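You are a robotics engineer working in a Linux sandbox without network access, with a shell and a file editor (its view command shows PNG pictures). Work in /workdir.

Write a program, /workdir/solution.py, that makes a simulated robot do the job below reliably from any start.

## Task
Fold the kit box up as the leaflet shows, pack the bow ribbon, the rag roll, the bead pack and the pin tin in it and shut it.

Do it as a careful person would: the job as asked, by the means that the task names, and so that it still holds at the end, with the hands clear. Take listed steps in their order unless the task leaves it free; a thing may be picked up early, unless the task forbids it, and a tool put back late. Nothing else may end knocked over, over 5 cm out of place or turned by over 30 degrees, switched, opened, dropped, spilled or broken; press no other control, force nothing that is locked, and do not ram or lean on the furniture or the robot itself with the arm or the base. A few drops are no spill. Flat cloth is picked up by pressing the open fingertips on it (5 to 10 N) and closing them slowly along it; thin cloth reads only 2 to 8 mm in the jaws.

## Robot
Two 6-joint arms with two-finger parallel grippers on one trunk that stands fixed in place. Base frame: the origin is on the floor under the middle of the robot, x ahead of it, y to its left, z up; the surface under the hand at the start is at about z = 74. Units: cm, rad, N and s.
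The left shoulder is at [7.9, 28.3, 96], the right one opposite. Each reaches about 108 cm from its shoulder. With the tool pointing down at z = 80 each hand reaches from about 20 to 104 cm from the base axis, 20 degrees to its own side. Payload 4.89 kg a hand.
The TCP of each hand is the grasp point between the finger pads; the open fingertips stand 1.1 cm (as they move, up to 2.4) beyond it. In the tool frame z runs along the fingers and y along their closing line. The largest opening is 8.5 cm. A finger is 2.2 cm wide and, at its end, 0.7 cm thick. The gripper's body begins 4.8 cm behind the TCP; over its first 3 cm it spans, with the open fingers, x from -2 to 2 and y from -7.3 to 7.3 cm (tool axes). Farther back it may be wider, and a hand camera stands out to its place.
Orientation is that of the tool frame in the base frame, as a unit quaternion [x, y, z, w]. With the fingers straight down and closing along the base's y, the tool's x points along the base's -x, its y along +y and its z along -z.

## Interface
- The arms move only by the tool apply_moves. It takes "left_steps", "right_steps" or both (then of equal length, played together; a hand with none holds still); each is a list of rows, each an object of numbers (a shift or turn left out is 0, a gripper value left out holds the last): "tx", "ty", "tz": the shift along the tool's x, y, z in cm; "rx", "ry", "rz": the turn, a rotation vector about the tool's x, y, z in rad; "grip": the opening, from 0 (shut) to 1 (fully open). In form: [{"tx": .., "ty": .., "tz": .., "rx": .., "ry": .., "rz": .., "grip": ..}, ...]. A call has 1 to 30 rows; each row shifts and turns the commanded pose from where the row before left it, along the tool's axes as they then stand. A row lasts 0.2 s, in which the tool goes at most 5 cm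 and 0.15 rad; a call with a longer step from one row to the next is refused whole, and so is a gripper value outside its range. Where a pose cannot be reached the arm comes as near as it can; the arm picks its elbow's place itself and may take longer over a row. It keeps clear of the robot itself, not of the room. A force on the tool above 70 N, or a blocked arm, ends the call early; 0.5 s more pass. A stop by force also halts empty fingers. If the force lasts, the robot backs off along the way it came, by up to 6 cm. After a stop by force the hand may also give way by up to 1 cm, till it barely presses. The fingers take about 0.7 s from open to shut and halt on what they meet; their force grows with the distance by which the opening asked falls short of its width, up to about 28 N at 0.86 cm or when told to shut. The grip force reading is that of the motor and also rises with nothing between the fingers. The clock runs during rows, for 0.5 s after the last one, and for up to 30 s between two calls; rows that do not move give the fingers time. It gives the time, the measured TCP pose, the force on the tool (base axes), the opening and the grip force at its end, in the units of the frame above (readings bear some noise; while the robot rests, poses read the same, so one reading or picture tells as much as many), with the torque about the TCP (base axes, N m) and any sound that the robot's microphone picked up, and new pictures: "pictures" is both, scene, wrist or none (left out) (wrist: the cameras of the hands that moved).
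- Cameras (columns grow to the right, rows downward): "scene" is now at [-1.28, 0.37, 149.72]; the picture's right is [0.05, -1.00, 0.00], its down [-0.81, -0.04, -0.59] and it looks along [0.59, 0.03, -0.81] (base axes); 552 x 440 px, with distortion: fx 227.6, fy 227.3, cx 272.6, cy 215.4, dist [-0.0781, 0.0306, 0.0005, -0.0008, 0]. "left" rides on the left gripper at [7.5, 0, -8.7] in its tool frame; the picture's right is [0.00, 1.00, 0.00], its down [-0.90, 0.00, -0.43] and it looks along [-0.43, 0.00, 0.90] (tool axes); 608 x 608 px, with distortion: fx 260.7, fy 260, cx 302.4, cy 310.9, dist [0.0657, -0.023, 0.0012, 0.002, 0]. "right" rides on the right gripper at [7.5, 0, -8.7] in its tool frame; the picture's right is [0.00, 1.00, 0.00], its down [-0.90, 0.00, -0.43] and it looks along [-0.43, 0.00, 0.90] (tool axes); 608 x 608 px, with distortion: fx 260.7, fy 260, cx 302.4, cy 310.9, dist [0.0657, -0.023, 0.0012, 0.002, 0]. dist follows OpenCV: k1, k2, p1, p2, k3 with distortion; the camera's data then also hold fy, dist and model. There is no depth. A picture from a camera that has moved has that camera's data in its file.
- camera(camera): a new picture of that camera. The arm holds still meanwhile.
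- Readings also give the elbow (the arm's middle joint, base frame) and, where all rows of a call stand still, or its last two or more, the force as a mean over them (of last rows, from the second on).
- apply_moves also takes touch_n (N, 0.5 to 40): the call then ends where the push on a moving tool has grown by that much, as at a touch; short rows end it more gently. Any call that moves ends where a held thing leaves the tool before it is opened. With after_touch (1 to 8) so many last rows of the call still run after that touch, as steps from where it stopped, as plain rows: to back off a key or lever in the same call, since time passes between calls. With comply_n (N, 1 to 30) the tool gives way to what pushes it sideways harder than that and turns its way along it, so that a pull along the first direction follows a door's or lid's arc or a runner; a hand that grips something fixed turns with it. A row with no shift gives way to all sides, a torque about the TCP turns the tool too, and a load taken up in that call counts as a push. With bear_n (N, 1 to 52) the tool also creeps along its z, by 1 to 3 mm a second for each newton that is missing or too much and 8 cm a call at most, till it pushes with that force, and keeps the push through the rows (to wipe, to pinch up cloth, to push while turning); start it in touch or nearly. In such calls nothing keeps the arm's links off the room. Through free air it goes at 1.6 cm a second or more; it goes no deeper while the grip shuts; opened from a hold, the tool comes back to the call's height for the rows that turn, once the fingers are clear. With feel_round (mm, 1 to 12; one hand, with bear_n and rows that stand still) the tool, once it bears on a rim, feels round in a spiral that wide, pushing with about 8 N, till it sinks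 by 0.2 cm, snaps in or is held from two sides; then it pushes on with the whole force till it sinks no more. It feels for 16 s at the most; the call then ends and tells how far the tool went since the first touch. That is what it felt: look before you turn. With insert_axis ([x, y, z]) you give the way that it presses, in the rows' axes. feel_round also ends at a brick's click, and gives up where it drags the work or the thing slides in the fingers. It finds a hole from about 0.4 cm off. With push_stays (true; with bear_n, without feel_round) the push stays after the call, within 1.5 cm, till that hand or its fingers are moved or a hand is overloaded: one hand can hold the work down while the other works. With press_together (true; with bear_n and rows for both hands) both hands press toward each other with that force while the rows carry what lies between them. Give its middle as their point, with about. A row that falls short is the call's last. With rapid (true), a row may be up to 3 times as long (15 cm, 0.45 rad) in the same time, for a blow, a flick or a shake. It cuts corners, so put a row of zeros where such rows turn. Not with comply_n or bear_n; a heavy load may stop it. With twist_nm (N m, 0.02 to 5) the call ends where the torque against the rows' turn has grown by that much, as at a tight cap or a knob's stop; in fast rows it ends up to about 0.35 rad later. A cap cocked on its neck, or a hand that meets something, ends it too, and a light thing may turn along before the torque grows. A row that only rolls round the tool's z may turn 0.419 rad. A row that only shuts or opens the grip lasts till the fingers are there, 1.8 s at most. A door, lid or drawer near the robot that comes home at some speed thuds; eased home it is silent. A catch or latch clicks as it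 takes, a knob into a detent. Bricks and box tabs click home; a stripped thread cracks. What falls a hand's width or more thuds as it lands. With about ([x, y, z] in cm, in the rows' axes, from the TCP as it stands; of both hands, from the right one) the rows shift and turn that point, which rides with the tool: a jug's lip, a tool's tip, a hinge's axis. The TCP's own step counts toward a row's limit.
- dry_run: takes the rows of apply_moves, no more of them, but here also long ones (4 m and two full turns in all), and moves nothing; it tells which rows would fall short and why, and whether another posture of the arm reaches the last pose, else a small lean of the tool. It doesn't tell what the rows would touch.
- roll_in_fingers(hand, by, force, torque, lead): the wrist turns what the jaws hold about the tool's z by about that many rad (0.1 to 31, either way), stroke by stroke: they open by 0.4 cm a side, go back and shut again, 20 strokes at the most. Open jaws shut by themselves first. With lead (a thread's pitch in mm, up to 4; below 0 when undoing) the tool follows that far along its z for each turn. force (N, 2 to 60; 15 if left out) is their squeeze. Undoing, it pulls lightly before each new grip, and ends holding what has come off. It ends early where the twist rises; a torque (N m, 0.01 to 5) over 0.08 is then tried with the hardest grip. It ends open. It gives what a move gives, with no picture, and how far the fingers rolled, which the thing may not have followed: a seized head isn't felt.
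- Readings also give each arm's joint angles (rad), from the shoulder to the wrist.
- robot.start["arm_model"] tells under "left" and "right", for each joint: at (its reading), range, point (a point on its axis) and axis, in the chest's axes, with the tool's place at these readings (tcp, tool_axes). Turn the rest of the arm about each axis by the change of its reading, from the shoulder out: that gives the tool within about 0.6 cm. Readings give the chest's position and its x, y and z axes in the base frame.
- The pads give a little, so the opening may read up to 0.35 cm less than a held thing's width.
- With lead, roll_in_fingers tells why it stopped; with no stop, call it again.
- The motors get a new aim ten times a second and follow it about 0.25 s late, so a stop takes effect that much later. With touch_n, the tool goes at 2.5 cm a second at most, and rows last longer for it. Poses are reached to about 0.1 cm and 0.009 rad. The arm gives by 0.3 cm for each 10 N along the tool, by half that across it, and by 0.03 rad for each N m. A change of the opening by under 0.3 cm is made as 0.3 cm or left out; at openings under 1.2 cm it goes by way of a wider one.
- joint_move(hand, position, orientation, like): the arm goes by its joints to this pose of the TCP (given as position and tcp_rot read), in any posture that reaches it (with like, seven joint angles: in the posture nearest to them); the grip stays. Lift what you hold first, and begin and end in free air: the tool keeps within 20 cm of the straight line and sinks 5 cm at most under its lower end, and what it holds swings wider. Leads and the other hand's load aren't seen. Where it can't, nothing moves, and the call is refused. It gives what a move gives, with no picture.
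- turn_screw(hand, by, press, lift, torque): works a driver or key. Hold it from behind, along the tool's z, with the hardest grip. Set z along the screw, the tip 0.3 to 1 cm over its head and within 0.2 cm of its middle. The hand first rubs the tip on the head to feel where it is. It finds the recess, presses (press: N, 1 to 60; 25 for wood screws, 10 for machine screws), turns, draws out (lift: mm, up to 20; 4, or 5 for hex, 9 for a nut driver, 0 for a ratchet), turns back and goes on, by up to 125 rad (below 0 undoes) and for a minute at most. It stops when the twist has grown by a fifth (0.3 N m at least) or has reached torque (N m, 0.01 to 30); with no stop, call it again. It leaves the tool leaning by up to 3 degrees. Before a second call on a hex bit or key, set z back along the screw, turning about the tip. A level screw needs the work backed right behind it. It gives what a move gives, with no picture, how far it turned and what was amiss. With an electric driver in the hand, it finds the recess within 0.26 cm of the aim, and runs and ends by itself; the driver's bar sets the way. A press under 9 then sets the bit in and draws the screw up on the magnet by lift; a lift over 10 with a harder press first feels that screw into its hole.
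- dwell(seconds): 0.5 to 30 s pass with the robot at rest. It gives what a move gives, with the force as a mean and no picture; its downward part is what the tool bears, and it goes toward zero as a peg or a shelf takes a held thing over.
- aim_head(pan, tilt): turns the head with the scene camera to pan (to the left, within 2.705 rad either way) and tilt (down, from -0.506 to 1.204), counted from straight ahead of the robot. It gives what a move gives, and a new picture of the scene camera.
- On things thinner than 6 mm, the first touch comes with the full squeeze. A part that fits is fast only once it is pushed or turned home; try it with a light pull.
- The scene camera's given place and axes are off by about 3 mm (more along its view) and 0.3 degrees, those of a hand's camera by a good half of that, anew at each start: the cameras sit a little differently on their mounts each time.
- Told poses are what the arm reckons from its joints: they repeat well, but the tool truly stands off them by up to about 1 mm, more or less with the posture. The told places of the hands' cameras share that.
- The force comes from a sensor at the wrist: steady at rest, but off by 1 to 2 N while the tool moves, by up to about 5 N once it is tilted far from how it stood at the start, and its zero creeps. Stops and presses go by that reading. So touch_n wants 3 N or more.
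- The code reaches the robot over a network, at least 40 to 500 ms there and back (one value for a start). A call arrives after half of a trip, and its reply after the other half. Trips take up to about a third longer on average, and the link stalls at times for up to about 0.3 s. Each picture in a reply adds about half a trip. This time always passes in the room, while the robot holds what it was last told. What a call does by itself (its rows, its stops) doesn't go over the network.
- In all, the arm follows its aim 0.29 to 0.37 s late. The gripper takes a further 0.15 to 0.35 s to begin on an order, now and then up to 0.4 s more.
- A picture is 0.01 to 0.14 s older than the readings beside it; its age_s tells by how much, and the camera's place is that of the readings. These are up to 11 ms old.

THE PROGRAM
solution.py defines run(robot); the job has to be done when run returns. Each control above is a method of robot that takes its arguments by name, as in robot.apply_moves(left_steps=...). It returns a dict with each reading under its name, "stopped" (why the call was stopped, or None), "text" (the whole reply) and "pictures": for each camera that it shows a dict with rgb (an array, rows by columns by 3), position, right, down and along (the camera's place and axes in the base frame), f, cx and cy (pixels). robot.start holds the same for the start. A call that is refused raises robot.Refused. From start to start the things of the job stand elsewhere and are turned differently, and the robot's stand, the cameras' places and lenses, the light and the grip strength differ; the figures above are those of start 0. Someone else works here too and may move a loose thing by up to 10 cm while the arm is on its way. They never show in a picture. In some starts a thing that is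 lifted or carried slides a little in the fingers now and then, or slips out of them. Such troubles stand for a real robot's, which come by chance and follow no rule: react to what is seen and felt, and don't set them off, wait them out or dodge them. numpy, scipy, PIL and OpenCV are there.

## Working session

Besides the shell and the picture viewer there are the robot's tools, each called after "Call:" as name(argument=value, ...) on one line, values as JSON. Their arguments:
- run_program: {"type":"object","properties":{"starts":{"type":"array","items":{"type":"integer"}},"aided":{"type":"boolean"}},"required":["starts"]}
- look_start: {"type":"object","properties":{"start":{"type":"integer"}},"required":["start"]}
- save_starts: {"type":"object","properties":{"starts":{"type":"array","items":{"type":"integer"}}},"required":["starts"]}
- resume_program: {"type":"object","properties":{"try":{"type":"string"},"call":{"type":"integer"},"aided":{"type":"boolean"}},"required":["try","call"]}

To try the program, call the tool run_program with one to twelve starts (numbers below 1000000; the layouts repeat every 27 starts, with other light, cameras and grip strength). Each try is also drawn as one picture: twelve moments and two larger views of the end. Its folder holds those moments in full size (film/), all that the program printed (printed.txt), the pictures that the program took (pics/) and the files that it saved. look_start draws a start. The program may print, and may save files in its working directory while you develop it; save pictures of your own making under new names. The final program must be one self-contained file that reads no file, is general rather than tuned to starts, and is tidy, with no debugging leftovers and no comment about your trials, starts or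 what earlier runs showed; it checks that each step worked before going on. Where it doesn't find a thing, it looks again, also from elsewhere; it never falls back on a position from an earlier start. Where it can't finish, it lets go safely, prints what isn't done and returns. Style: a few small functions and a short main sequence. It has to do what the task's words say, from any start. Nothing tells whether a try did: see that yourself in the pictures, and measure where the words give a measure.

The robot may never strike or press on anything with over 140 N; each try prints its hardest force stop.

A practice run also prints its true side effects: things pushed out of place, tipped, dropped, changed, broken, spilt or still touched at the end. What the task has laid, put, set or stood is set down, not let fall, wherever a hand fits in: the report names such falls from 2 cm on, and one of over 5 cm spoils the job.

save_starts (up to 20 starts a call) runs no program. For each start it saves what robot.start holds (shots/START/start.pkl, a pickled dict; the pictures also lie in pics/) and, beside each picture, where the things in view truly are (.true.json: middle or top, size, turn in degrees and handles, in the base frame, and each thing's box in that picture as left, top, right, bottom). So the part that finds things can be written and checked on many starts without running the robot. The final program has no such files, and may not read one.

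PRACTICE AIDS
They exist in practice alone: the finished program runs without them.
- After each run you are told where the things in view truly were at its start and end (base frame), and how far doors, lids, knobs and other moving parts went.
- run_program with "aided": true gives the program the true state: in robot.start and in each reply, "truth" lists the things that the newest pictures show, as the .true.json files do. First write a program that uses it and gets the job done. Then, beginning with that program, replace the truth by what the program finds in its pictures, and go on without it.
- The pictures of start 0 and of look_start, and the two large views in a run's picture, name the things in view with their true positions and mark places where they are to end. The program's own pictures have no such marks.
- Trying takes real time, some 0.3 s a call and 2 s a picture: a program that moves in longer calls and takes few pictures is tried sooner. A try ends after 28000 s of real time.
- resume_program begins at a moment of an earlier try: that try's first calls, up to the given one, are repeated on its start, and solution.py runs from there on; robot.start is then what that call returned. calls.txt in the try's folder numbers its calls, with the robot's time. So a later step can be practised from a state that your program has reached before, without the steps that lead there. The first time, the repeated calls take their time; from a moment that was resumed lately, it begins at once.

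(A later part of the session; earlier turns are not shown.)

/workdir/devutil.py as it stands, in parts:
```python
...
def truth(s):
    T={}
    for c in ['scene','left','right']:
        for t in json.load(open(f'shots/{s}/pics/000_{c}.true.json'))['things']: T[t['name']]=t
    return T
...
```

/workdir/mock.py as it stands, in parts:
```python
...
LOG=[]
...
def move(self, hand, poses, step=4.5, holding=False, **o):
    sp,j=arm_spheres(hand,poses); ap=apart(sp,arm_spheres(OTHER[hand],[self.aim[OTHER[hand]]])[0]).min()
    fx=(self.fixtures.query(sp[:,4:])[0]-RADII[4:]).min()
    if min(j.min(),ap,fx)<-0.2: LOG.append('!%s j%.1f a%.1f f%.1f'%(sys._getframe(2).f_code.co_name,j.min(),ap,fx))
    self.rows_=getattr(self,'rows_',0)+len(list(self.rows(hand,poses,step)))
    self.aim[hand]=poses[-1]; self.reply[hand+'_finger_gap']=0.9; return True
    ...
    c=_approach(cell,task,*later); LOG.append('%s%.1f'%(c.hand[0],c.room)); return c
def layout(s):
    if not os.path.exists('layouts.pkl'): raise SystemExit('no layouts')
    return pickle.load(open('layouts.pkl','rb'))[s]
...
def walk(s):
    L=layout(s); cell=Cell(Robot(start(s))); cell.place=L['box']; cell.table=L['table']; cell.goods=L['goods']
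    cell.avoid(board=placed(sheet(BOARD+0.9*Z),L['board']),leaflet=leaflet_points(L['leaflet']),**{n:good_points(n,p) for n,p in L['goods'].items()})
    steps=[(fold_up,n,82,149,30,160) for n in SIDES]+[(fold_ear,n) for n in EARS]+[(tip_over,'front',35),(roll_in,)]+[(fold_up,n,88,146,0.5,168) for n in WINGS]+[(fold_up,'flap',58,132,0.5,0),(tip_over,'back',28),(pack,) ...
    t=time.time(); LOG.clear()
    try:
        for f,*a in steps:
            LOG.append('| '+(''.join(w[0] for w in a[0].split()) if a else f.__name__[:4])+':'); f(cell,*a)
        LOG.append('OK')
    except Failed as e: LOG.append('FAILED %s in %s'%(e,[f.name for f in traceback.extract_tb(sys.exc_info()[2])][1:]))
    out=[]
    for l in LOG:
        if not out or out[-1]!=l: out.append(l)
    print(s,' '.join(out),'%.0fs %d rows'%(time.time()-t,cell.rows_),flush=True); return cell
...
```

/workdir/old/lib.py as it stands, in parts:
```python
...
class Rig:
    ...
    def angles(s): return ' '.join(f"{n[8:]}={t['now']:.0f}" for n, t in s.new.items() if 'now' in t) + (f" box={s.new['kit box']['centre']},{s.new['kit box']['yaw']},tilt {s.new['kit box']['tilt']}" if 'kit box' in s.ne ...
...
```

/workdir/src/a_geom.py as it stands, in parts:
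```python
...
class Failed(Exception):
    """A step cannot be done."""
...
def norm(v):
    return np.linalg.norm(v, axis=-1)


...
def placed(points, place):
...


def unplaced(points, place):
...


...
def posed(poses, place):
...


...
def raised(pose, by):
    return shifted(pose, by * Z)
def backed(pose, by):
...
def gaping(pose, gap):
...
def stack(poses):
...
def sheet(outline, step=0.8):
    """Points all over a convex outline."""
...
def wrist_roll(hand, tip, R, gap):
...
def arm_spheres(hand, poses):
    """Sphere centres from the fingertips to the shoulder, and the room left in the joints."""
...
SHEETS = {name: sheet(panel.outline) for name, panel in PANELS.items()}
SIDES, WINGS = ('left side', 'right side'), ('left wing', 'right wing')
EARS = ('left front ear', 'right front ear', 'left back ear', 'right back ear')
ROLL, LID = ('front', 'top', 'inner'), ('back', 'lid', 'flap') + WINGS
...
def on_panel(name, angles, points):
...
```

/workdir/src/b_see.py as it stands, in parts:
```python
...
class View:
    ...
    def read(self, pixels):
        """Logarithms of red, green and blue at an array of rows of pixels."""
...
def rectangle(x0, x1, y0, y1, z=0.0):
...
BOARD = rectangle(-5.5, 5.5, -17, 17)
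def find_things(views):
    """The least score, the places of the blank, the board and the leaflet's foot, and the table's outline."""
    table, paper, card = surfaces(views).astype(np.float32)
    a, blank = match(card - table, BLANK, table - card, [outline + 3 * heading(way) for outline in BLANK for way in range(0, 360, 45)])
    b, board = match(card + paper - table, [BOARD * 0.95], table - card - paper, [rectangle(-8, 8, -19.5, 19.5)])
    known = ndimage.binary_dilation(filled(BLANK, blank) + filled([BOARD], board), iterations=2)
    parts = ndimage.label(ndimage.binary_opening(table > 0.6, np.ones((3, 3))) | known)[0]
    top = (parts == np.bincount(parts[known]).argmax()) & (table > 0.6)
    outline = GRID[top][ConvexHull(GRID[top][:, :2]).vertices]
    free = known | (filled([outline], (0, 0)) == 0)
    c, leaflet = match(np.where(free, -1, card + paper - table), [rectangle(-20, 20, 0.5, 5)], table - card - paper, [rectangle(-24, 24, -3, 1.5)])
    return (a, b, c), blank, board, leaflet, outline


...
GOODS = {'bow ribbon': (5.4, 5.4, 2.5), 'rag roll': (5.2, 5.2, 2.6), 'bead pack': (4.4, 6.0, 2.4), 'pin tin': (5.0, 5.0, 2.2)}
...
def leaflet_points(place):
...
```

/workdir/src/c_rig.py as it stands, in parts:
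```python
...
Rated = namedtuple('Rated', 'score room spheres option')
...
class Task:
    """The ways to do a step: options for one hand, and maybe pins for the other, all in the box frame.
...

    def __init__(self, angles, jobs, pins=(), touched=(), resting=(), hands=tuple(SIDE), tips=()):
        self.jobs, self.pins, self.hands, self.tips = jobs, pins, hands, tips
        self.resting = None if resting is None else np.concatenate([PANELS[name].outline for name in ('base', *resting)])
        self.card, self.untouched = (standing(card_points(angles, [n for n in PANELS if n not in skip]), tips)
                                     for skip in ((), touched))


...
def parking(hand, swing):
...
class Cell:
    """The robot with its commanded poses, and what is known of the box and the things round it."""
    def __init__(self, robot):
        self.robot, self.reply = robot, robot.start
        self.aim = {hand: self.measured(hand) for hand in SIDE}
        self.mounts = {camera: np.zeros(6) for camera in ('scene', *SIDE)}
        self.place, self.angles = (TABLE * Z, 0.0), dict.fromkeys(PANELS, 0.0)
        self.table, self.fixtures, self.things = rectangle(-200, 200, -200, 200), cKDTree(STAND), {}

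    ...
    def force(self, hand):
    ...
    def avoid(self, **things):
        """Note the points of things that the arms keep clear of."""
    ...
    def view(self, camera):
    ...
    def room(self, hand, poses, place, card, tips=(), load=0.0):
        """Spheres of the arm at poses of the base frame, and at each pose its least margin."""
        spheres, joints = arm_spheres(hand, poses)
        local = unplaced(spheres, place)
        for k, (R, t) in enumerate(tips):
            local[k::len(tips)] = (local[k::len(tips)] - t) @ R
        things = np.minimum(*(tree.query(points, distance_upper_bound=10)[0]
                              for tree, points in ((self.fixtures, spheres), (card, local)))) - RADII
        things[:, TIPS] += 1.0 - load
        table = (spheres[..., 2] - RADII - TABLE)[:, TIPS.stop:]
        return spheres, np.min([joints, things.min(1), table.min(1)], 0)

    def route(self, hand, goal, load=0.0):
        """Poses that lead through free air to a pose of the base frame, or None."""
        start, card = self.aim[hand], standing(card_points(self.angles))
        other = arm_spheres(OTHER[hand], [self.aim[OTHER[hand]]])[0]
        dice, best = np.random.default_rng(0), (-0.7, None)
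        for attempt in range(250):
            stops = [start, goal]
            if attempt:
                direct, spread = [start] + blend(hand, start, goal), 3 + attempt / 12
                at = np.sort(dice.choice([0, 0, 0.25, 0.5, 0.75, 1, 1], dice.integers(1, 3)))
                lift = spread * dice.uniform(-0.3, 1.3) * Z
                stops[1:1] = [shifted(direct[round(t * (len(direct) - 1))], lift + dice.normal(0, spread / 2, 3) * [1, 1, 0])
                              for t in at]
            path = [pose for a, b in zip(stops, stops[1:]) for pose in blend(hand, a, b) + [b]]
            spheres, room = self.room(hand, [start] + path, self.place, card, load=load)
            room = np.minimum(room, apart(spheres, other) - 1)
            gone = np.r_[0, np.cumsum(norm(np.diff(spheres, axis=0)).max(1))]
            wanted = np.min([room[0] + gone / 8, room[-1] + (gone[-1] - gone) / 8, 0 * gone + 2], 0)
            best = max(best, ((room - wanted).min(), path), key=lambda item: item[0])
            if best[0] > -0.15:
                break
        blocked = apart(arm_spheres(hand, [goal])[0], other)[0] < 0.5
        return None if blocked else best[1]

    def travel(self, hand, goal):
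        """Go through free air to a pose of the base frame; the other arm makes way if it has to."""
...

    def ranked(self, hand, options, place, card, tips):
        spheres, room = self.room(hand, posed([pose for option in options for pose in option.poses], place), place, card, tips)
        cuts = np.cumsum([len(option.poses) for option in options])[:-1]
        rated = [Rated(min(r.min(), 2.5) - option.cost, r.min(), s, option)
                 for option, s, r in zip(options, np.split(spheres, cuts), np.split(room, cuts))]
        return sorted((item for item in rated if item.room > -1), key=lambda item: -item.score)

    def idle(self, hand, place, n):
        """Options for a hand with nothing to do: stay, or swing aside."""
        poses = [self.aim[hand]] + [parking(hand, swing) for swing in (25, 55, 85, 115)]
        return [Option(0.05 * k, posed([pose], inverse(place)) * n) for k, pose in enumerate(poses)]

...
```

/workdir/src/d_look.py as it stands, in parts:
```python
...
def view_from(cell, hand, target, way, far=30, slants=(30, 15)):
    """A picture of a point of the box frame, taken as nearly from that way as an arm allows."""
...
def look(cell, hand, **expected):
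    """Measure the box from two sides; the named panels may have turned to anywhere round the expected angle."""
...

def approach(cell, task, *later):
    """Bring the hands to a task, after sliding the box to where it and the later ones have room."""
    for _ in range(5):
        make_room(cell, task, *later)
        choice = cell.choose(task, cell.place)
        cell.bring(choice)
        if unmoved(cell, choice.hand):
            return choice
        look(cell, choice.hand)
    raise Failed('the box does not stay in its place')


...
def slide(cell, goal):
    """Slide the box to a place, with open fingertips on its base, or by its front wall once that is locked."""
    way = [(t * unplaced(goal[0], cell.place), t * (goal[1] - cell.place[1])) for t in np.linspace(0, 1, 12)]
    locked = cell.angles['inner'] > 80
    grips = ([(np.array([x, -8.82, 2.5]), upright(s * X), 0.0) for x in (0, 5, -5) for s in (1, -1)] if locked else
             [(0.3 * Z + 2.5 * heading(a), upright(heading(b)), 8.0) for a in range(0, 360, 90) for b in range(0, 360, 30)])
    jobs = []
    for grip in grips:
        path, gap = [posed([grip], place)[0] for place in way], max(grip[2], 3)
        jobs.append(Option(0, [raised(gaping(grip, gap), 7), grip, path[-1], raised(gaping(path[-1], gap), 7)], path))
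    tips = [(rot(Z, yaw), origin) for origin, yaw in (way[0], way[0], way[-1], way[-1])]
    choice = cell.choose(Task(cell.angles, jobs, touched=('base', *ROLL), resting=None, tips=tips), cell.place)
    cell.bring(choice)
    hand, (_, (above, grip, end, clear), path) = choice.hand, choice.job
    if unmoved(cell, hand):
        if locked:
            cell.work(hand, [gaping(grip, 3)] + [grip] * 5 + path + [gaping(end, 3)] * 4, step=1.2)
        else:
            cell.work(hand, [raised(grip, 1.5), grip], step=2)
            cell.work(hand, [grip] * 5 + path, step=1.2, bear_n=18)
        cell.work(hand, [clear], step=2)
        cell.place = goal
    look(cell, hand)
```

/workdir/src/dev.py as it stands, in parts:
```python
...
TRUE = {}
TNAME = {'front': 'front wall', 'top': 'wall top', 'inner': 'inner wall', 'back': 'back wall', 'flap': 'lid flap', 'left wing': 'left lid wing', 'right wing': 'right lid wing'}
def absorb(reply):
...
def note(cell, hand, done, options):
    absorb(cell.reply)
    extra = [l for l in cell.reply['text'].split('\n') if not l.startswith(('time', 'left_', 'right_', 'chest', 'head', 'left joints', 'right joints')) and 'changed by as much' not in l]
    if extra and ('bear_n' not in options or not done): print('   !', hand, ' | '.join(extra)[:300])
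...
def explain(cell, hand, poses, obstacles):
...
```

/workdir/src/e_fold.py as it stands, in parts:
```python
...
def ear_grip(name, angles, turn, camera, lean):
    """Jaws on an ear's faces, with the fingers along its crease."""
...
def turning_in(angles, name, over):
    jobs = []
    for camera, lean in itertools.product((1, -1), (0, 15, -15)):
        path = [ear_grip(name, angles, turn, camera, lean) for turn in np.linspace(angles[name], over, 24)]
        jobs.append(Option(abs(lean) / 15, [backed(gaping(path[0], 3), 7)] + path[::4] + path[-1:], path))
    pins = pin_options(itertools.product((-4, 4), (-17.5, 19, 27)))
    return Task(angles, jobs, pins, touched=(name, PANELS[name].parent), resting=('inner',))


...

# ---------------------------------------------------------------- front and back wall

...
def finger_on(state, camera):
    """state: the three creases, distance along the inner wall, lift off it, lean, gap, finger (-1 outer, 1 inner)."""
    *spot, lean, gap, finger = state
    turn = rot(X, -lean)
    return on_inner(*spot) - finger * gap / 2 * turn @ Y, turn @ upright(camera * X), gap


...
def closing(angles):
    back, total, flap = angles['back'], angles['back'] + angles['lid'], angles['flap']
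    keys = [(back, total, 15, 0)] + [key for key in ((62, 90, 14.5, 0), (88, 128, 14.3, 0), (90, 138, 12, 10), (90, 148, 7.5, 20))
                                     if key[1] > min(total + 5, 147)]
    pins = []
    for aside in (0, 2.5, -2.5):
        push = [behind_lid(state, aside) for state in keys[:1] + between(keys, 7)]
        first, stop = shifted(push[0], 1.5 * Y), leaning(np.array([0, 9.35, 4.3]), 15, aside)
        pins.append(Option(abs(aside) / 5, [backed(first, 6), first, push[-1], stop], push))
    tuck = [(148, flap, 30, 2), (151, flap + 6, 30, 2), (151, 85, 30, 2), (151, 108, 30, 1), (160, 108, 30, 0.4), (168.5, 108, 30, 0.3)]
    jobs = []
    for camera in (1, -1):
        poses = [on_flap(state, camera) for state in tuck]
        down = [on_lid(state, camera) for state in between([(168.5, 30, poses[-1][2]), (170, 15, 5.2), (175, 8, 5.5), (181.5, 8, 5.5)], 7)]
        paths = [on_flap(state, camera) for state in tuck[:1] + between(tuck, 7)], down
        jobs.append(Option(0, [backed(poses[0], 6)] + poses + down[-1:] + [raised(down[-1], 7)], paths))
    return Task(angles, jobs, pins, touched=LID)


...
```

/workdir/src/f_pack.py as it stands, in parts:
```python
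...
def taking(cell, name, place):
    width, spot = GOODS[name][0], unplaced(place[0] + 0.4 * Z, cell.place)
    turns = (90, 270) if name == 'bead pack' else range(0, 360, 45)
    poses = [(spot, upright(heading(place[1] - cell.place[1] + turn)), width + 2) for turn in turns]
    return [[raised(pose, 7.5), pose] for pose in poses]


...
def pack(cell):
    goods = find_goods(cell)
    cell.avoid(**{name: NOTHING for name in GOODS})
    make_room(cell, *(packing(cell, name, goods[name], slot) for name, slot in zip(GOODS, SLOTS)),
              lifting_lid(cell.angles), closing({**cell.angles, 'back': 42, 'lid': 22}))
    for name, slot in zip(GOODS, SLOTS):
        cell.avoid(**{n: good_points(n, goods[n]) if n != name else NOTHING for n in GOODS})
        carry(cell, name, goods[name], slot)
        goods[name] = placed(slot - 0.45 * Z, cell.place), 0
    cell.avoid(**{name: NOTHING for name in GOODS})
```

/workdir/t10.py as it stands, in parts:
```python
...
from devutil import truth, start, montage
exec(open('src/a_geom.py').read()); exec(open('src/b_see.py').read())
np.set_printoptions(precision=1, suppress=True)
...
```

```bash
cd /workdir && python3 - <<'EOF'
s=open('src/c_rig.py').read()
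a=s.index("        things = np.minimum(*(tree"); b=s.index("    def route(")
s=s[:a]+'''        sizes = RADII.copy()
        sizes[TIPS] += load - 1
        things = self.fixtures.query(spheres, distance_upper_bound=9)[0] - sizes
        walls = card.query(local, distance_upper_bound=7.5)[0] - sizes
        table = (spheres[..., 2] - sizes - TABLE)[:, TIPS.stop:]
        return spheres, np.min([joints, things.min(1), 3 * walls.min(1), 3 * table.min(1)], 0)

'''+s[b:]
a=s.index("    def ranked("); b=s.index("    def idle(")
s=s[:a]+'''    def ranked(self, hand, options, place, card, tips):
        poses = posed([pose for option in options for pose in option.poses], place)
        spheres, room = self.room(hand, poses, place, card, tips)
        wraps = np.abs(np.diff(wrist_roll(hand, *stack(poses)).reshape(len(options), -1))).max(1, initial=0) > np.pi
        rooms = room.reshape(len(options), -1).min(1) - 9 * wraps
        rated = [Rated(min(room, 2.5) - option.cost, room, s, option)
                 for option, s, room in zip(options, np.split(spheres, len(options)), rooms) if room > -1]
        return sorted(rated, key=lambda item: -item.score)

'''+s[b:]
s=s.replace("touched=(), resting=(), hands","touched=(), held=(), resting=(), hands")
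s=s.replace("for skip in ((), touched))","for skip in (held, touched))")
open('src/c_rig.py','w').write(s)
s=open('src/e_fold.py').read()
s=s.replace("Task(angles, jobs, pins, touched=LID)","Task(angles, jobs, pins, touched=LID, held=LID)")
open('src/e_fold.py','w').write(s)
s=open('mock.py').read()
s=s.replace("def layout(s):","""def explain(cell,task):
    for hand in task.hands:
      for h,opts,card in ((hand,task.jobs,task.untouched),(OTHER[hand],task.pins,task.card)):
        rows=[]
        for o in opts:
            P=posed(o.poses,cell.place); sp,room=cell.room(h,P,cell.place,card,task.tips); j=arm_spheres(h,P)[1]
            th=cell.fixtures.query(sp)[0]-RADII; th[:,:4]+=1
            rows.append((room.min(),room,j,th.min(1),th.argmin(1)))
        if rows: print('   ',h,'job' if opts is task.jobs else 'pin','room %s joints %s things %s %s'%max(rows,key=lambda r:r[0])[1:])
_choose=Cell.choose
def choose(self,task,place):
    self.last=task; return _choose(self,task,place)
Cell.choose=choose
def layout(s):""")
s=s.replace("    except Failed as e: LOG","    except Failed as e: explain(cell,cell.last); LOG")
open('mock.py','w').write(s)
EOF
timeout 550 python3 -m cProfile -s cumtime mock.py 14 16 | head -50 | cut -c1-260
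```

```text
14 | ls: r2.4 | rs: slide([2. 2.] 0) l2.1 | lfe: l2.5 | rfe: r2.5 | lbe: r0.7 !fold_ear j-2.4 a9.3 f11.3 !bring j-1.4 a10.6 f12.4 | rbe: r2.5 | f: r2.5 | roll: r2.1 | lw: slide([-2.  0.] -6) r2.4 | rw: slide([-2.  0.] 12) r1.6 | f: r2.5 | b: r2.5 | pack: | rai
16 | ls: slide([ 0. -2.] 12) r1.5 | rs: slide([ 4. -2.] 0) r1.9 | lfe: r0.9 | rfe: slide([8. 2.] -18) r1.6 | lbe: r2.5 | rbe: r2.4 | f: r0.8 | roll: r2.3 | lw: r2.5 | rw: r2.5 | f: r2.5 | b: r2.5 | pack: slide([-8. 10.] -12) | rais: r2.5 | shut: l2.3 OK 31s 43
         14913127 function calls (14851515 primitive calls) in 43.988 seconds

   Ordered by: cumulative time

   ncalls  tottime  percall  cumtime  percall filename:lineno(function)
    405/1    0.007    0.000   44.021   44.021 {built-in method builtins.exec}
        1    0.001    0.001   44.021   44.021 mock.py:1(<module>)
        2    0.002    0.001   42.964   21.482 mock.py:44(walk)
       60    0.000    0.000   24.075    0.401 all:652(make_room)
        7    0.067    0.010   21.318    3.045 all:579(better_place)
       58    0.001    0.000   18.571    0.320 mock.py:25(approach)
       58    0.001    0.000   18.570    0.320 all:640(approach)
     1780    0.044    0.000   16.005    0.009 mock.py:37(choose)
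     1780    0.159    0.000   15.961    0.009 all:555(choose)
        8    0.001    0.000   14.855    1.857 all:828(fold_ear)
       10    0.004    0.000   13.656    1.366 all:756(fold_up)
     2871    0.171    0.000   12.281    0.004 all:541(ranked)
     3437    7.656    0.002   12.119    0.004 all:494(room)
        2    0.002    0.001   12.039    6.020 all:1090(pack)
     2171    8.378    0.004   10.174    0.005 all:583(free)
      203    0.010    0.000    6.972    0.034 all:570(bring)
      228    0.005    0.000    6.919    0.030 all:531(travel)
       65    0.002    0.000    5.822    0.090 all:625(look)
      130    0.075    0.001    5.813    0.045 all:611(view_from)
     5009    1.475    0.000    5.019    0.001 all:177(arm_spheres)
       40    0.032    0.001    4.673    0.117 all:745(raising)
      546    2.277    0.004    4.581    0.008 mock.py:12(move)
      240    0.088    0.000    4.262    0.018 all:507(route)
    39926    0.604    0.000    3.801    0.000 all:689(astride)
    66468    1.095    0.000    3.681    0.000 numeric.py:1556(cross)
   216576    1.638    0.000    3.457    0.000 all:47(rot)
    20771    1.170    0.000    3.404    0.000 all:200(apart)
      810    0.054    0.000    2.726    0.003 all:710(scoop)
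    24054    0.076    0.000    2.574    0.000 all:714(at)
    15621    0.426    0.000    2.430    0.000 all:163(wrist_axes)
       58    0.006    0.000    2.409    0.042 __init__.py:1(<module>)
   199404    0.640    0.000    2.327    0.000 numeric.py:1482(moveaxis)
126045/114813    0.033    0.000    1.930    0.000 {built-in method builtins.min}
      826    0.191    0.000    1.791    0.002 all:697(stroke)
      292    0.003    0.000    1.785    0.006 all:490(work)
      149    0.000    0.000    1.761    0.012 all:654(<genexpr>)
    20771    0.067    0.000    1.714    0.000 distance.py:2793(cdist)
     1366    0.095    0.000    1.672    0.001 all:206(blend)
    20771    1.613    0.000    1.613    0.000 {built-in method scipy.spatial._distance_pybind.cdist_euclidean}
     9246    0.078    0.000    1.536    0.000 all:172(wrist_roll)
    95443    0.129    0.000    1.469    0.000 all:39(norm)
    16640    0.212    0.000    1.406    0.000 all:604(sight)
   398857    0.892    0.000    1.399    0.000 numeric.py:1420(normalize_axis_tuple)
```

```bash
cd /workdir && sed -i "s|    if min(j.min(),ap,fx)<-0.2: LOG|    if os.environ.get('DBG') and j.min()<-0.2: print(hand,j,wrist_roll(hand,*stack(poses)))\n    if min(j.min(),ap,fx)<-0.2: LOG|" mock.py && DBG=1 python3 mock.py 14 | cut -c1-400
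```

```text
right [ 1.7  1.5  1.3  1.2  1.1  1.   1.   1.   1.   0.8  0.9  0.9  0.9  0.9
 -2.4] [ 0.6  0.5  0.4  0.3  0.2  0.1 -0.  -0.2 -0.3 -0.4 -0.4 -0.4 -0.4 -0.4
 -0.4]
right [-1.4 -1.  -0.6 -0.3  0.1  0.5  0.9  1.3  1.7  2.   2.4  2.8  3.1  3.5
  3.8  4.1  4.5  4.8  4.8  4.8  4.8] [-0.5 -0.5 -0.6 -0.7 -0.8 -0.8 -0.9 -1.  -1.1 -1.2 -1.2 -1.3 -1.4 -1.5
 -1.5 -1.6 -1.7 -1.8 -1.8 -1.8 -1.8]
14 | ls: r2.4 | rs: slide([2. 2.] 0) l2.1 | lfe: l2.5 | rfe: r2.5 | lbe: r0.7 !fold_ear j-2.4 a9.3 f11.3 !bring j-1.4 a10.6 f12.4 | rbe: r2.5 | f: r2.5 | roll: r2.1 | lw: slide([-2.  0.] -6) r2.4 | rw: slide([-2.  0.] 12) r1.6 | f: r2.5 | b: r2.5 | pack: | rais: r2.5 | shut: l1.9 OK 11s 3973 rows
```

```bash
cd /workdir && python3 - <<'EOF'
s=open('src/e_fold.py').read()
s=s.replace("""        jobs.append(Option(abs(lean) / 15, [backed(gaping(path[0], 3), 7)] + path[::4] + path[-1:], path))
""","""        above, clear = (backed(gaping(ear_grip(name, angles, turn, camera, lean), 3), 7) for turn in (angles[name], 97))
        jobs.append(Option(abs(lean) / 15, [above] + path[::4] + [path[-1], clear], path))
""")
open('src/e_fold.py','w').write(s)
EOF
export OMP_NUM_THREADS=1 OPENBLAS_NUM_THREADS=1; (python3 mock.py $(seq 0 2 26) > o1.txt 2>&1 &) ; timeout 570 python3 mock.py $(seq 1 2 26) > o2.txt 2>&1; sleep 5; cat o1.txt o2.txt | sed 's/ [lr]2\.[0-9]//g; s/| [a-z]*: |/|/g; s/| [a-z]*: |/|/g; s/| *|/|/g' | cut -c1-420
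```

```text
0 | rfe: | lbe: slide([-2. -4.] -12) r1.9 | roll: r1.8 | rw: slide([-4.  0.] 18) r1.8 | rais: | shut: l1.9 OK 12s 3743 rows
2 | rs: slide([2. 2.] 0) r1.5 | lbe: r0.7 | lw: r0.9 | rw: r1.0 | f: r1.7 | b: r0.6 | shut: l0.9 OK 9s 4109 rows
4 | ls: r0.6 | rs: r0.8 | lfe: r1.1 | rfe: slide([6. 0.] -6) r1.6 | f: r1.8 | f: | pack: slide([-2.  8.] 6) | shut: l1.6 OK 26s 3947 rows
6 | ls: slide([-2.  0.] -18) r1.9 | rs: r1.1 | rbe: slide([ 2. -2.] 12) | f: slide([ 2. -2.] 6) r1.9 | lw: r1.3 | rw: slide([2. 0.] 6) | pack: slide([-4.  8.] 18) | shut: l1.6 OK 37s 4102 rows
8 | rs: r1.1 | lfe: r1.9 | f: | roll: r1.8 | lw: slide([0. 0.] 6) | rw: slide([0. 2.] 6) | rais: | shut: l1.9 OK 8s 3805 rows
10 | rs: l1.0 | lbe: slide([-2. -2.] -6) r1.8 | lw: r1.7 | rw: slide([-4.  4.] 12) r1.6 | rais: | shut: l1.9 OK 10s 3906 rows
12 | rfe: | lbe: r1.4 | roll: slide([-2.  0.] -6) | lw: slide([0. 4.] 12) r1.8 | rw: slide([2. 4.] 0) l1.5 | rais: | shut: l1.9 OK 8s 3970 rows
14 | rs: slide([2. 2.] 0) | lbe: slide([-2.  0.] -6) | roll: r1.9 | rw: slide([-2.  0.] 12) r1.6 | rais: | shut: l1.9 OK 11s 4010 rows
16 | ls: slide([ 0. -2.] 12) r1.5 | rs: slide([ 4. -2.] 0) r1.9 | lfe: r0.9 | rfe: slide([8. 2.] -18) r1.6 | f: r0.8 | f: | pack: slide([-8. 10.] -12) | shut: OK 28s 4340 rows
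    left job room [ 11.5   1.8 -18.7 -18. ] joints [ 11.5  12.4 -18.7 -18. ] things [7.7 1.8 7.  1.6] [37  1  0  2]
    right job room [ 1.9 -2.   7.   1.6] joints [ 1.9 -2.  16.4 15.4] things [9.2 1.8 7.  1.6] [1 1 0 2]
18 | ls: r1.4 | lfe: r1.1 | rfe: slide([6. 4.] -6) r1.8 | roll: | lw: r0.9 | b: r1.6 | pack: FAILED there is no room for the hands in ['pack', 'carry', 'bring'] 95s 3408 rows
20 | ls: r1.5 | rs: r0.3 | lfe: r0.8 | rfe: slide([ 4. 10.] -36) | rbe: slide([ 4. -6.] 24) | f: slide([-2.  0.] 6) r1.7 | f: | pack: slide([ 0. 14.] -42) | shut: slide([ 0. -2.] 18) l1.9 OK 160s 4235 rows
22 | ls: slide([-2. -2.] -12) r1.9 | rs: r0.8 | lfe: slide([-2.  0.] 0) l1.7 | f: | roll: slide([-2.  2.] -6) l1.4 | lw: slide([-2.  4.] 48) r1.6 | rw: slide([-2.  0.] 12) l0.7 | rais: | shut: l1.9 OK 39s 4135 rows
24 | ls: r0.9 | lfe: slide([2. 2.] -30) r1.5 | f: | f: | pack: slide([-2.  6.] 6) | shut: l1.9 OK 32s 3814 rows
1 | ls: r0.5 | rs: r1.6 | rbe: | rw: r0.3 | pack: slide([-2.  4.] 0) | shut: l1.5 OK 9s 3802 rows
3 | rs: r1.6 | lbe: slide([-2. -2.] -6) r1.9 | lw: r1.4 | rw: slide([-2.  2.] 12) r1.6 | rais: | shut: l1.9 OK 10s 3929 rows
5 | ls: r1.9 | rs: slide([2. 0.] 0) r1.9 | lfe: r0.9 | rfe: slide([ 8. -2.] -24) r1.7 | f: r0.9 | f: | pack: slide([-10.  14.] 18) | shut: l1.9 OK 63s 4198 rows
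7 | ls: r1.9 | rs: slide([2. 0.] 0) | lfe: r0.7 | rfe: slide([8. 0.] -24) | f: r1.9 | f: | pack: slide([-8. 14.] -18) | shut: l0.6 OK 72s 4253 rows
9 | ls: r1.9 | rs: slide([4. 0.] 0) r1.9 | lfe: r1.1 | rfe: slide([8. 0.] -18) r1.6 | f: r1.3 | f: | pack: slide([-2.  6.] 6) | shut: l1.8 OK 28s 4067 rows
11 | ls: r1.9 | rs: r1.4 | lfe: r1.0 | rfe: slide([4. 2.] -30) l1.5 | rbe: slide([2. 0.] 0) r1.8 | f: slide([4. 0.] 6) r1.5 | f: | pack: slide([-2.  4.] 6) | shut: l1.6 OK 22s 4131 rows
13 | ls: r1.4 | rs: l1.7 | lbe: slide([-4. -4.] -18) | lw: | rw: slide([-2.  0.] 12) r1.5 | rais: | shut: l1.9 OK 12s 3872 rows
15 | ls: r1.5 | rs: l0.6 | lfe: slide([-2. -2.] 6) l1.5 | lbe: slide([-2. -2.] -6) r1.8 | lw: r1.6 | rw: r0.4 | rais: | shut: l1.9 OK 12s 4133 rows
17 | lfe: r1.1 | lbe: slide([-2.  0.] 0) r1.6 | lw: r0.7 | rw: r0.5 | pack: slide([-6.  4.] -6) | shut: l1.9 OK 17s 3911 rows
19 | ls: r1.2 | rs: slide([0. 2.] 12) r1.9 | lfe: r0.5 | lbe: slide([0. 0.] -48) | roll: slide([ 0. -2.] 18) r1.5 | lw: slide([-10.   6.] 30) r1.6 | rw: slide([0. 2.] 6) r1.3 | pack: slide([0. 2.] -18) | shut: l1.9 OK 45s 4291 rows
21 | ls: r0.9 | lfe: slide([-2. -8.] -12) r1.5 | rfe: slide([2. 0.] 6) r1.7 | roll: r0.9 | lw: r1.4 | pack: slide([-4. 18.] 0) | shut: l1.9 OK 156s 3979 rows
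23 | ls: r0.8 | rfe: r0.7 | roll: | lw: slide([0. 0.] 6) | rw: slide([2. 0.] 6) | pack: slide([-4. 12.] 6) | shut: l1.5 OK 62s 3902 rows
25 | ls: slide([-2. -2.] 18) r1.7 | rs: slide([2. 0.] 0) r1.5 | lfe: r1.1 | rfe: slide([8. 0.] -18) r1.9 | rbe: r1.8 | f: r0.4 | rw: r1.8 | pack: slide([-2.  8.] 12) | shut: l1.5 OK 47s 4060 rows
```

```bash
cd /workdir && python3 - <<'EOF'
s=open('src/b_see.py').read()
s=s.replace("return (a, b, c), blank,","return min(a + 0.2, b + 0.1, c), blank,")
open('src/b_see.py','w').write(s)
s=open('src/d_look.py').read()
s=s.replace('''def approach(cell, task''','''def note_things(cell, views):
    """Find the blank, the board, the leaflet and the table; tells whether all were clearly seen."""
    score, cell.place, cell.board, leaflet, cell.table = find_things(views)
    cell.avoid(board=placed(sheet(BOARD + 0.9 * Z), cell.board), leaflet=leaflet_points(leaflet),
               goods=placed(sheet(rectangle(-3, 3, -15.5, 15.5, 3.4)), cell.board))
    return score > 0.7


def survey(cell):
    """Find everything on the table, then measure the blank and how the hands' cameras sit."""
    views, (pan, _) = [cell.shown(camera) for camera in cell.mounts], cell.reply['head pan, tilt']
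    for hand in SIDE:
        cell.move(hand, [raised(cell.aim[hand], max(0, TABLE + 31 - cell.aim[hand][0][2]))])
    for swing, turn in ((55, 0), (25, -0.4), (0, 0.4)):
        for hand in SIDE:
            cell.travel(hand, parking(hand, swing))
        cell.reply = cell.robot.aim_head(pan=pan + turn, tilt=0.85)
        views += [cell.view(camera) for camera in (cell.mounts if turn else ['scene'])]
        if note_things(cell, views):
            break
    else:
        raise Failed('the blank, the goods board or the leaflet is not to be seen')
    near = [view_from(cell, hand, (0, y, 0), way, 34, (20, 35, 50)) for hand in SIDE for y, way in ((-4, 0), (-10, 270), (14, 180))]
    note_things(cell, views + near)
    if not measure(cell, near, {}, calibrate=True):
        look(cell, 'right')


def approach(cell, task''')
open('src/d_look.py','w').write(s)
s=open('src/f_pack.py').read()
s=s.replace("    cell.avoid(**{name: NOTHING for name in GOODS})\n    make_room","    cell.avoid(goods=NOTHING, **{name: NOTHING for name in GOODS})\n    make_room")
open('src/f_pack.py','w').write(s)
s=open('src/c_rig.py').read()
s=s.replace("self.place, self.angles = (TABLE * Z, 0.0), dict","self.place, self.board, self.angles = (TABLE * Z, 0.0), None, dict")
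open('src/c_rig.py','w').write(s)
EOF
cat > src/g_main.py <<'EOF'


# ---------------------------------------------------------------- the job

def stand_clear(cell):
    """Open both hands and take them away."""
    for hand in SIDE:
        tip, R, gap = cell.aim[hand]
        if tip[2] < TABLE + 20:
            free = tip, R, min(gap + 2, 8.5)
            cell.move(hand, [free] * 4 + [backed(free, 8)], step=2)
    for hand in SIDE:
        path = cell.route(hand, parking(hand, 25))
        if path:
            cell.move(hand, path)


def run(robot):
    cell = Cell(robot)
    steps = [('find the kit', survey, ())]
    steps += [(f'raise the {name}', fold_up, (name, 82, 149, 30, 160)) for name in SIDES]
    steps += [(f'turn the {name} in', fold_ear, (name,)) for name in EARS]
    steps += [('raise the front wall', tip_over, ('front', 35)), ('lock the front wall', roll_in, ())]
    steps += [(f'raise the {name}', fold_up, (name, 88, 146, 0.5, 168)) for name in WINGS]
    steps += [('bend the flap', fold_up, ('flap', 58, 132, 0.5, 0)), ('raise the back wall', tip_over, ('back', 28)),
              ('pack the goods', pack, ()), ('raise the lid', raise_lid, ()), ('shut the lid', shut_lid, ())]
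    for k, (_, step, details) in enumerate(steps):
        try:
            step(cell, *details)
        except (Failed, robot.Refused) as reason:
            print(f'Stopped because {reason}. Not done:', ', '.join(name for name, _, _ in steps[k:]))
            break
    stand_clear(cell)
EOF
cat > src/z_dev.py <<'EOF'


# ---------------------------------------------------------------- DEV
import pickle, sys, time
np.set_printoptions(precision=1, suppress=True, linewidth=200)
TRUE, RECORD = {}, []
TNAME = {'front': 'front wall', 'top': 'wall top', 'inner': 'inner wall', 'back': 'back wall', 'flap': 'lid flap', 'left wing': 'left lid wing', 'right wing': 'right lid wing'}
PIVOT = {'base': (0, 0), 'front': (0, -9.16), 'top': (0, -14.46), 'inner': (0, -15.14), 'back': (0, 9.16), 'lid': (0, 14.45), 'flap': (0, 31.75), 'left side': (-10.15, 0), 'right side': (10.15, 0), 'left wing': (-9.7, 23.1), 'right wing': (9.7, 23.1),
 'left front ear': (-12.88, -8.82), 'right front ear': (12.88, -8.82), 'left back ear': (-12.88, 8.82), 'right back ear': (12.88, 8.82)}
SHORT = {n: ''.join(w[0] for w in n.split()) if ' ' in n else n[:2] for n in PANELS}
def tname(n): return 'kit box' if n == 'base' else 'kit box ' + TNAME.get(n, n)
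_shown = Cell.shown
def shown(self, camera):
    v = _shown(self, camera); tr = self.reply.get('truth') or []
    if isinstance(tr, dict): tr = tr.get('things', [])
    v.truth = {t['name']: t for t in tr}; TRUE.update(v.truth); v.time = self.reply['time']
    return v
Cell.shown = shown
def true_state(cell, views):
    new = {}
    for v in views: new.update(v.truth)
    angles = dict(cell.angles); known = {n: new[tname(n)]['now'] for n in PANELS if n != 'base' and tname(n) in new}
    angles.update(known); P, Q = [], []
    for n, (parent, crease, way, _) in PANELS.items():
        t = new.get(tname(n))
        if t: P.append(on_panel(parent or 'base', angles, np.array([*PIVOT[n], 0.15]))[:2]); Q.append(t.get('pivot', t['centre'])[:2])
    if len(P) < 3: return None, angles, known
    P, Q = np.array(P), np.array(Q); p, q = P - P.mean(0), Q - Q.mean(0)
    yaw = np.degrees(np.arctan2((p[:, 0] * q[:, 1] - p[:, 1] * q[:, 0]).sum(), (p * q).sum()))
    yaw = cell.place[1] + (yaw - cell.place[1] + 180) % 360 - 180
    return (np.r_[Q.mean(0) - rot(Z, yaw)[:2, :2] @ P.mean(0), TABLE], yaw), angles, known
def record(kind, cell, views, **more):
    RECORD.append(dict(kind=kind, place=cell.place, angles=dict(cell.angles), mounts=dict(cell.mounts), board=cell.board, time=cell.reply['time'],
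        views=[(v.name, {k: x for k, x in v.lens.items() if k != 'rgb'}, v.arms, v.truth) for v in views], **more))
    pickle.dump(RECORD, open('record.pkl', 'wb'))
def say(cell, *a): print('[%.0f]' % cell.reply['time'], *a, flush=True)
_move = Cell.move
def move(self, hand, poses, step=4.5, holding=False, **options):
    done = _move(self, hand, poses, step, holding, **options)
    extra = [l for l in self.reply['text'].split('\n') if l and not l.startswith(('time', 'left_', 'right_', 'chest', 'head', 'left joints', 'right joints')) and 'changed by as much' not in l]
    f = sys._getframe(1); f = f.f_back if f.f_code.co_name in ('work', 'move') else f
    if extra and ('bear_n' not in options or not done): say(self, '   !', hand, f.f_code.co_name, f.f_lineno, ' | '.join(extra)[:200])
    elif norm(self.force(hand)) > 28: say(self, '   ! force', hand, f.f_code.co_name, f.f_lineno, self.force(hand))
    return done
Cell.move = move
_approach = approach
def approach(cell, task, *later):
    c = _approach(cell, task, *later); say(cell, sys._getframe(1).f_code.co_name, c.hand, 'room %.1f cost %.1f' % (c.room, c.job.cost)); return c
_slide = slide
def slide(cell, goal):
    say(cell, 'slide', (goal[0] - cell.place[0])[:2], '%.0f' % (goal[1] - cell.place[1])); _slide(cell, goal)
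    say(cell, '   short by', (goal[0] - cell.place[0])[:2], '%.0f' % (goal[1] - cell.place[1]))
def changes(a, b): return ' '.join('%s=%.0f' % (SHORT[n], b[n]) for n in PANELS if abs(a[n] - b[n]) > 2)
if MODE == 'truth':
    def measure(cell, views, expected, calibrate=False):
        place, angles, known = true_state(cell, views)
        record('measure', cell, views, expected=expected, calibrate=calibrate, true=(place, known))
        old = {**cell.angles, **{n: -99 for n in expected}}
        say(cell, '      ', changes(old, angles), 'moved', place and (unplaced(place[0], cell.place)[:2], round(place[1] - cell.place[1], 1)), [n for n in expected if n not in known] or '')
        cell.place, cell.angles = place or cell.place, angles
        return place is not None and all(n in known or n == 'top' for n in expected)
    def unmoved(cell, hand):
        views = [cell.view(hand)]; place, angles, known = true_state(cell, views)
        record('glance', cell, views, true=(place, known))
        if place and norm(place[0] - cell.place[0]) > 1: say(cell, 'MOVED', place[0] - cell.place[0]); return False
        return True
    def find_goods(cell):
        at = unplaced(cell.board[0], cell.place) + 3 * Z
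        views = [view_from(cell, 'left', at, cell.board[1] - cell.place[1] + way, 30, (15, 30)) for way in (0, 180)]
        record('goods', cell, views)
        return {n: (np.r_[TRUE[n]['centre'][:2], TRUE[n]['foot_top_z'][0]], TRUE[n]['yaw'] + 90) for n in GOODS}
EOF
cat > mk.sh <<'EOF'
cd /workdir && (cat src/[a-g]_*.py; echo "MODE = '${1:-real}'"; cat src/z_dev.py; cat exp.py) > solution.py && python3 -c "import solution" ; rm -rf __pycache__
EOF
echo > exp.py; sed -i "s/turns = (90, 270) if/turns = (0, 180) if/" src/f_pack.py; sh mk.sh truth; python3 - <<'EOF'
import sys; sys.path.insert(0,'/workdir')
from devutil import *
T=truth(0); print(T['bead pack'], T['goods board'])
EOF
```

```text
{'name': 'bead pack', 'centre': [50.8, 10.2, 76.1], 'size': [6.0, 4.4, 2.4], 'yaw': 156.0, 'tilt': 0, 'foot_top_z': [74.9, 77.3], 'box': [476, 196, 544, 252]} {'name': 'goods board', 'centre': [52.5, 14.1, 74.4], 'size': [11.0, 34.0, 0.9], 'yaw': 156.0, 'tilt': 0, 'foot_top_z': [74.0, 74.9], 'box': [403, 140, 636, 308]}
```

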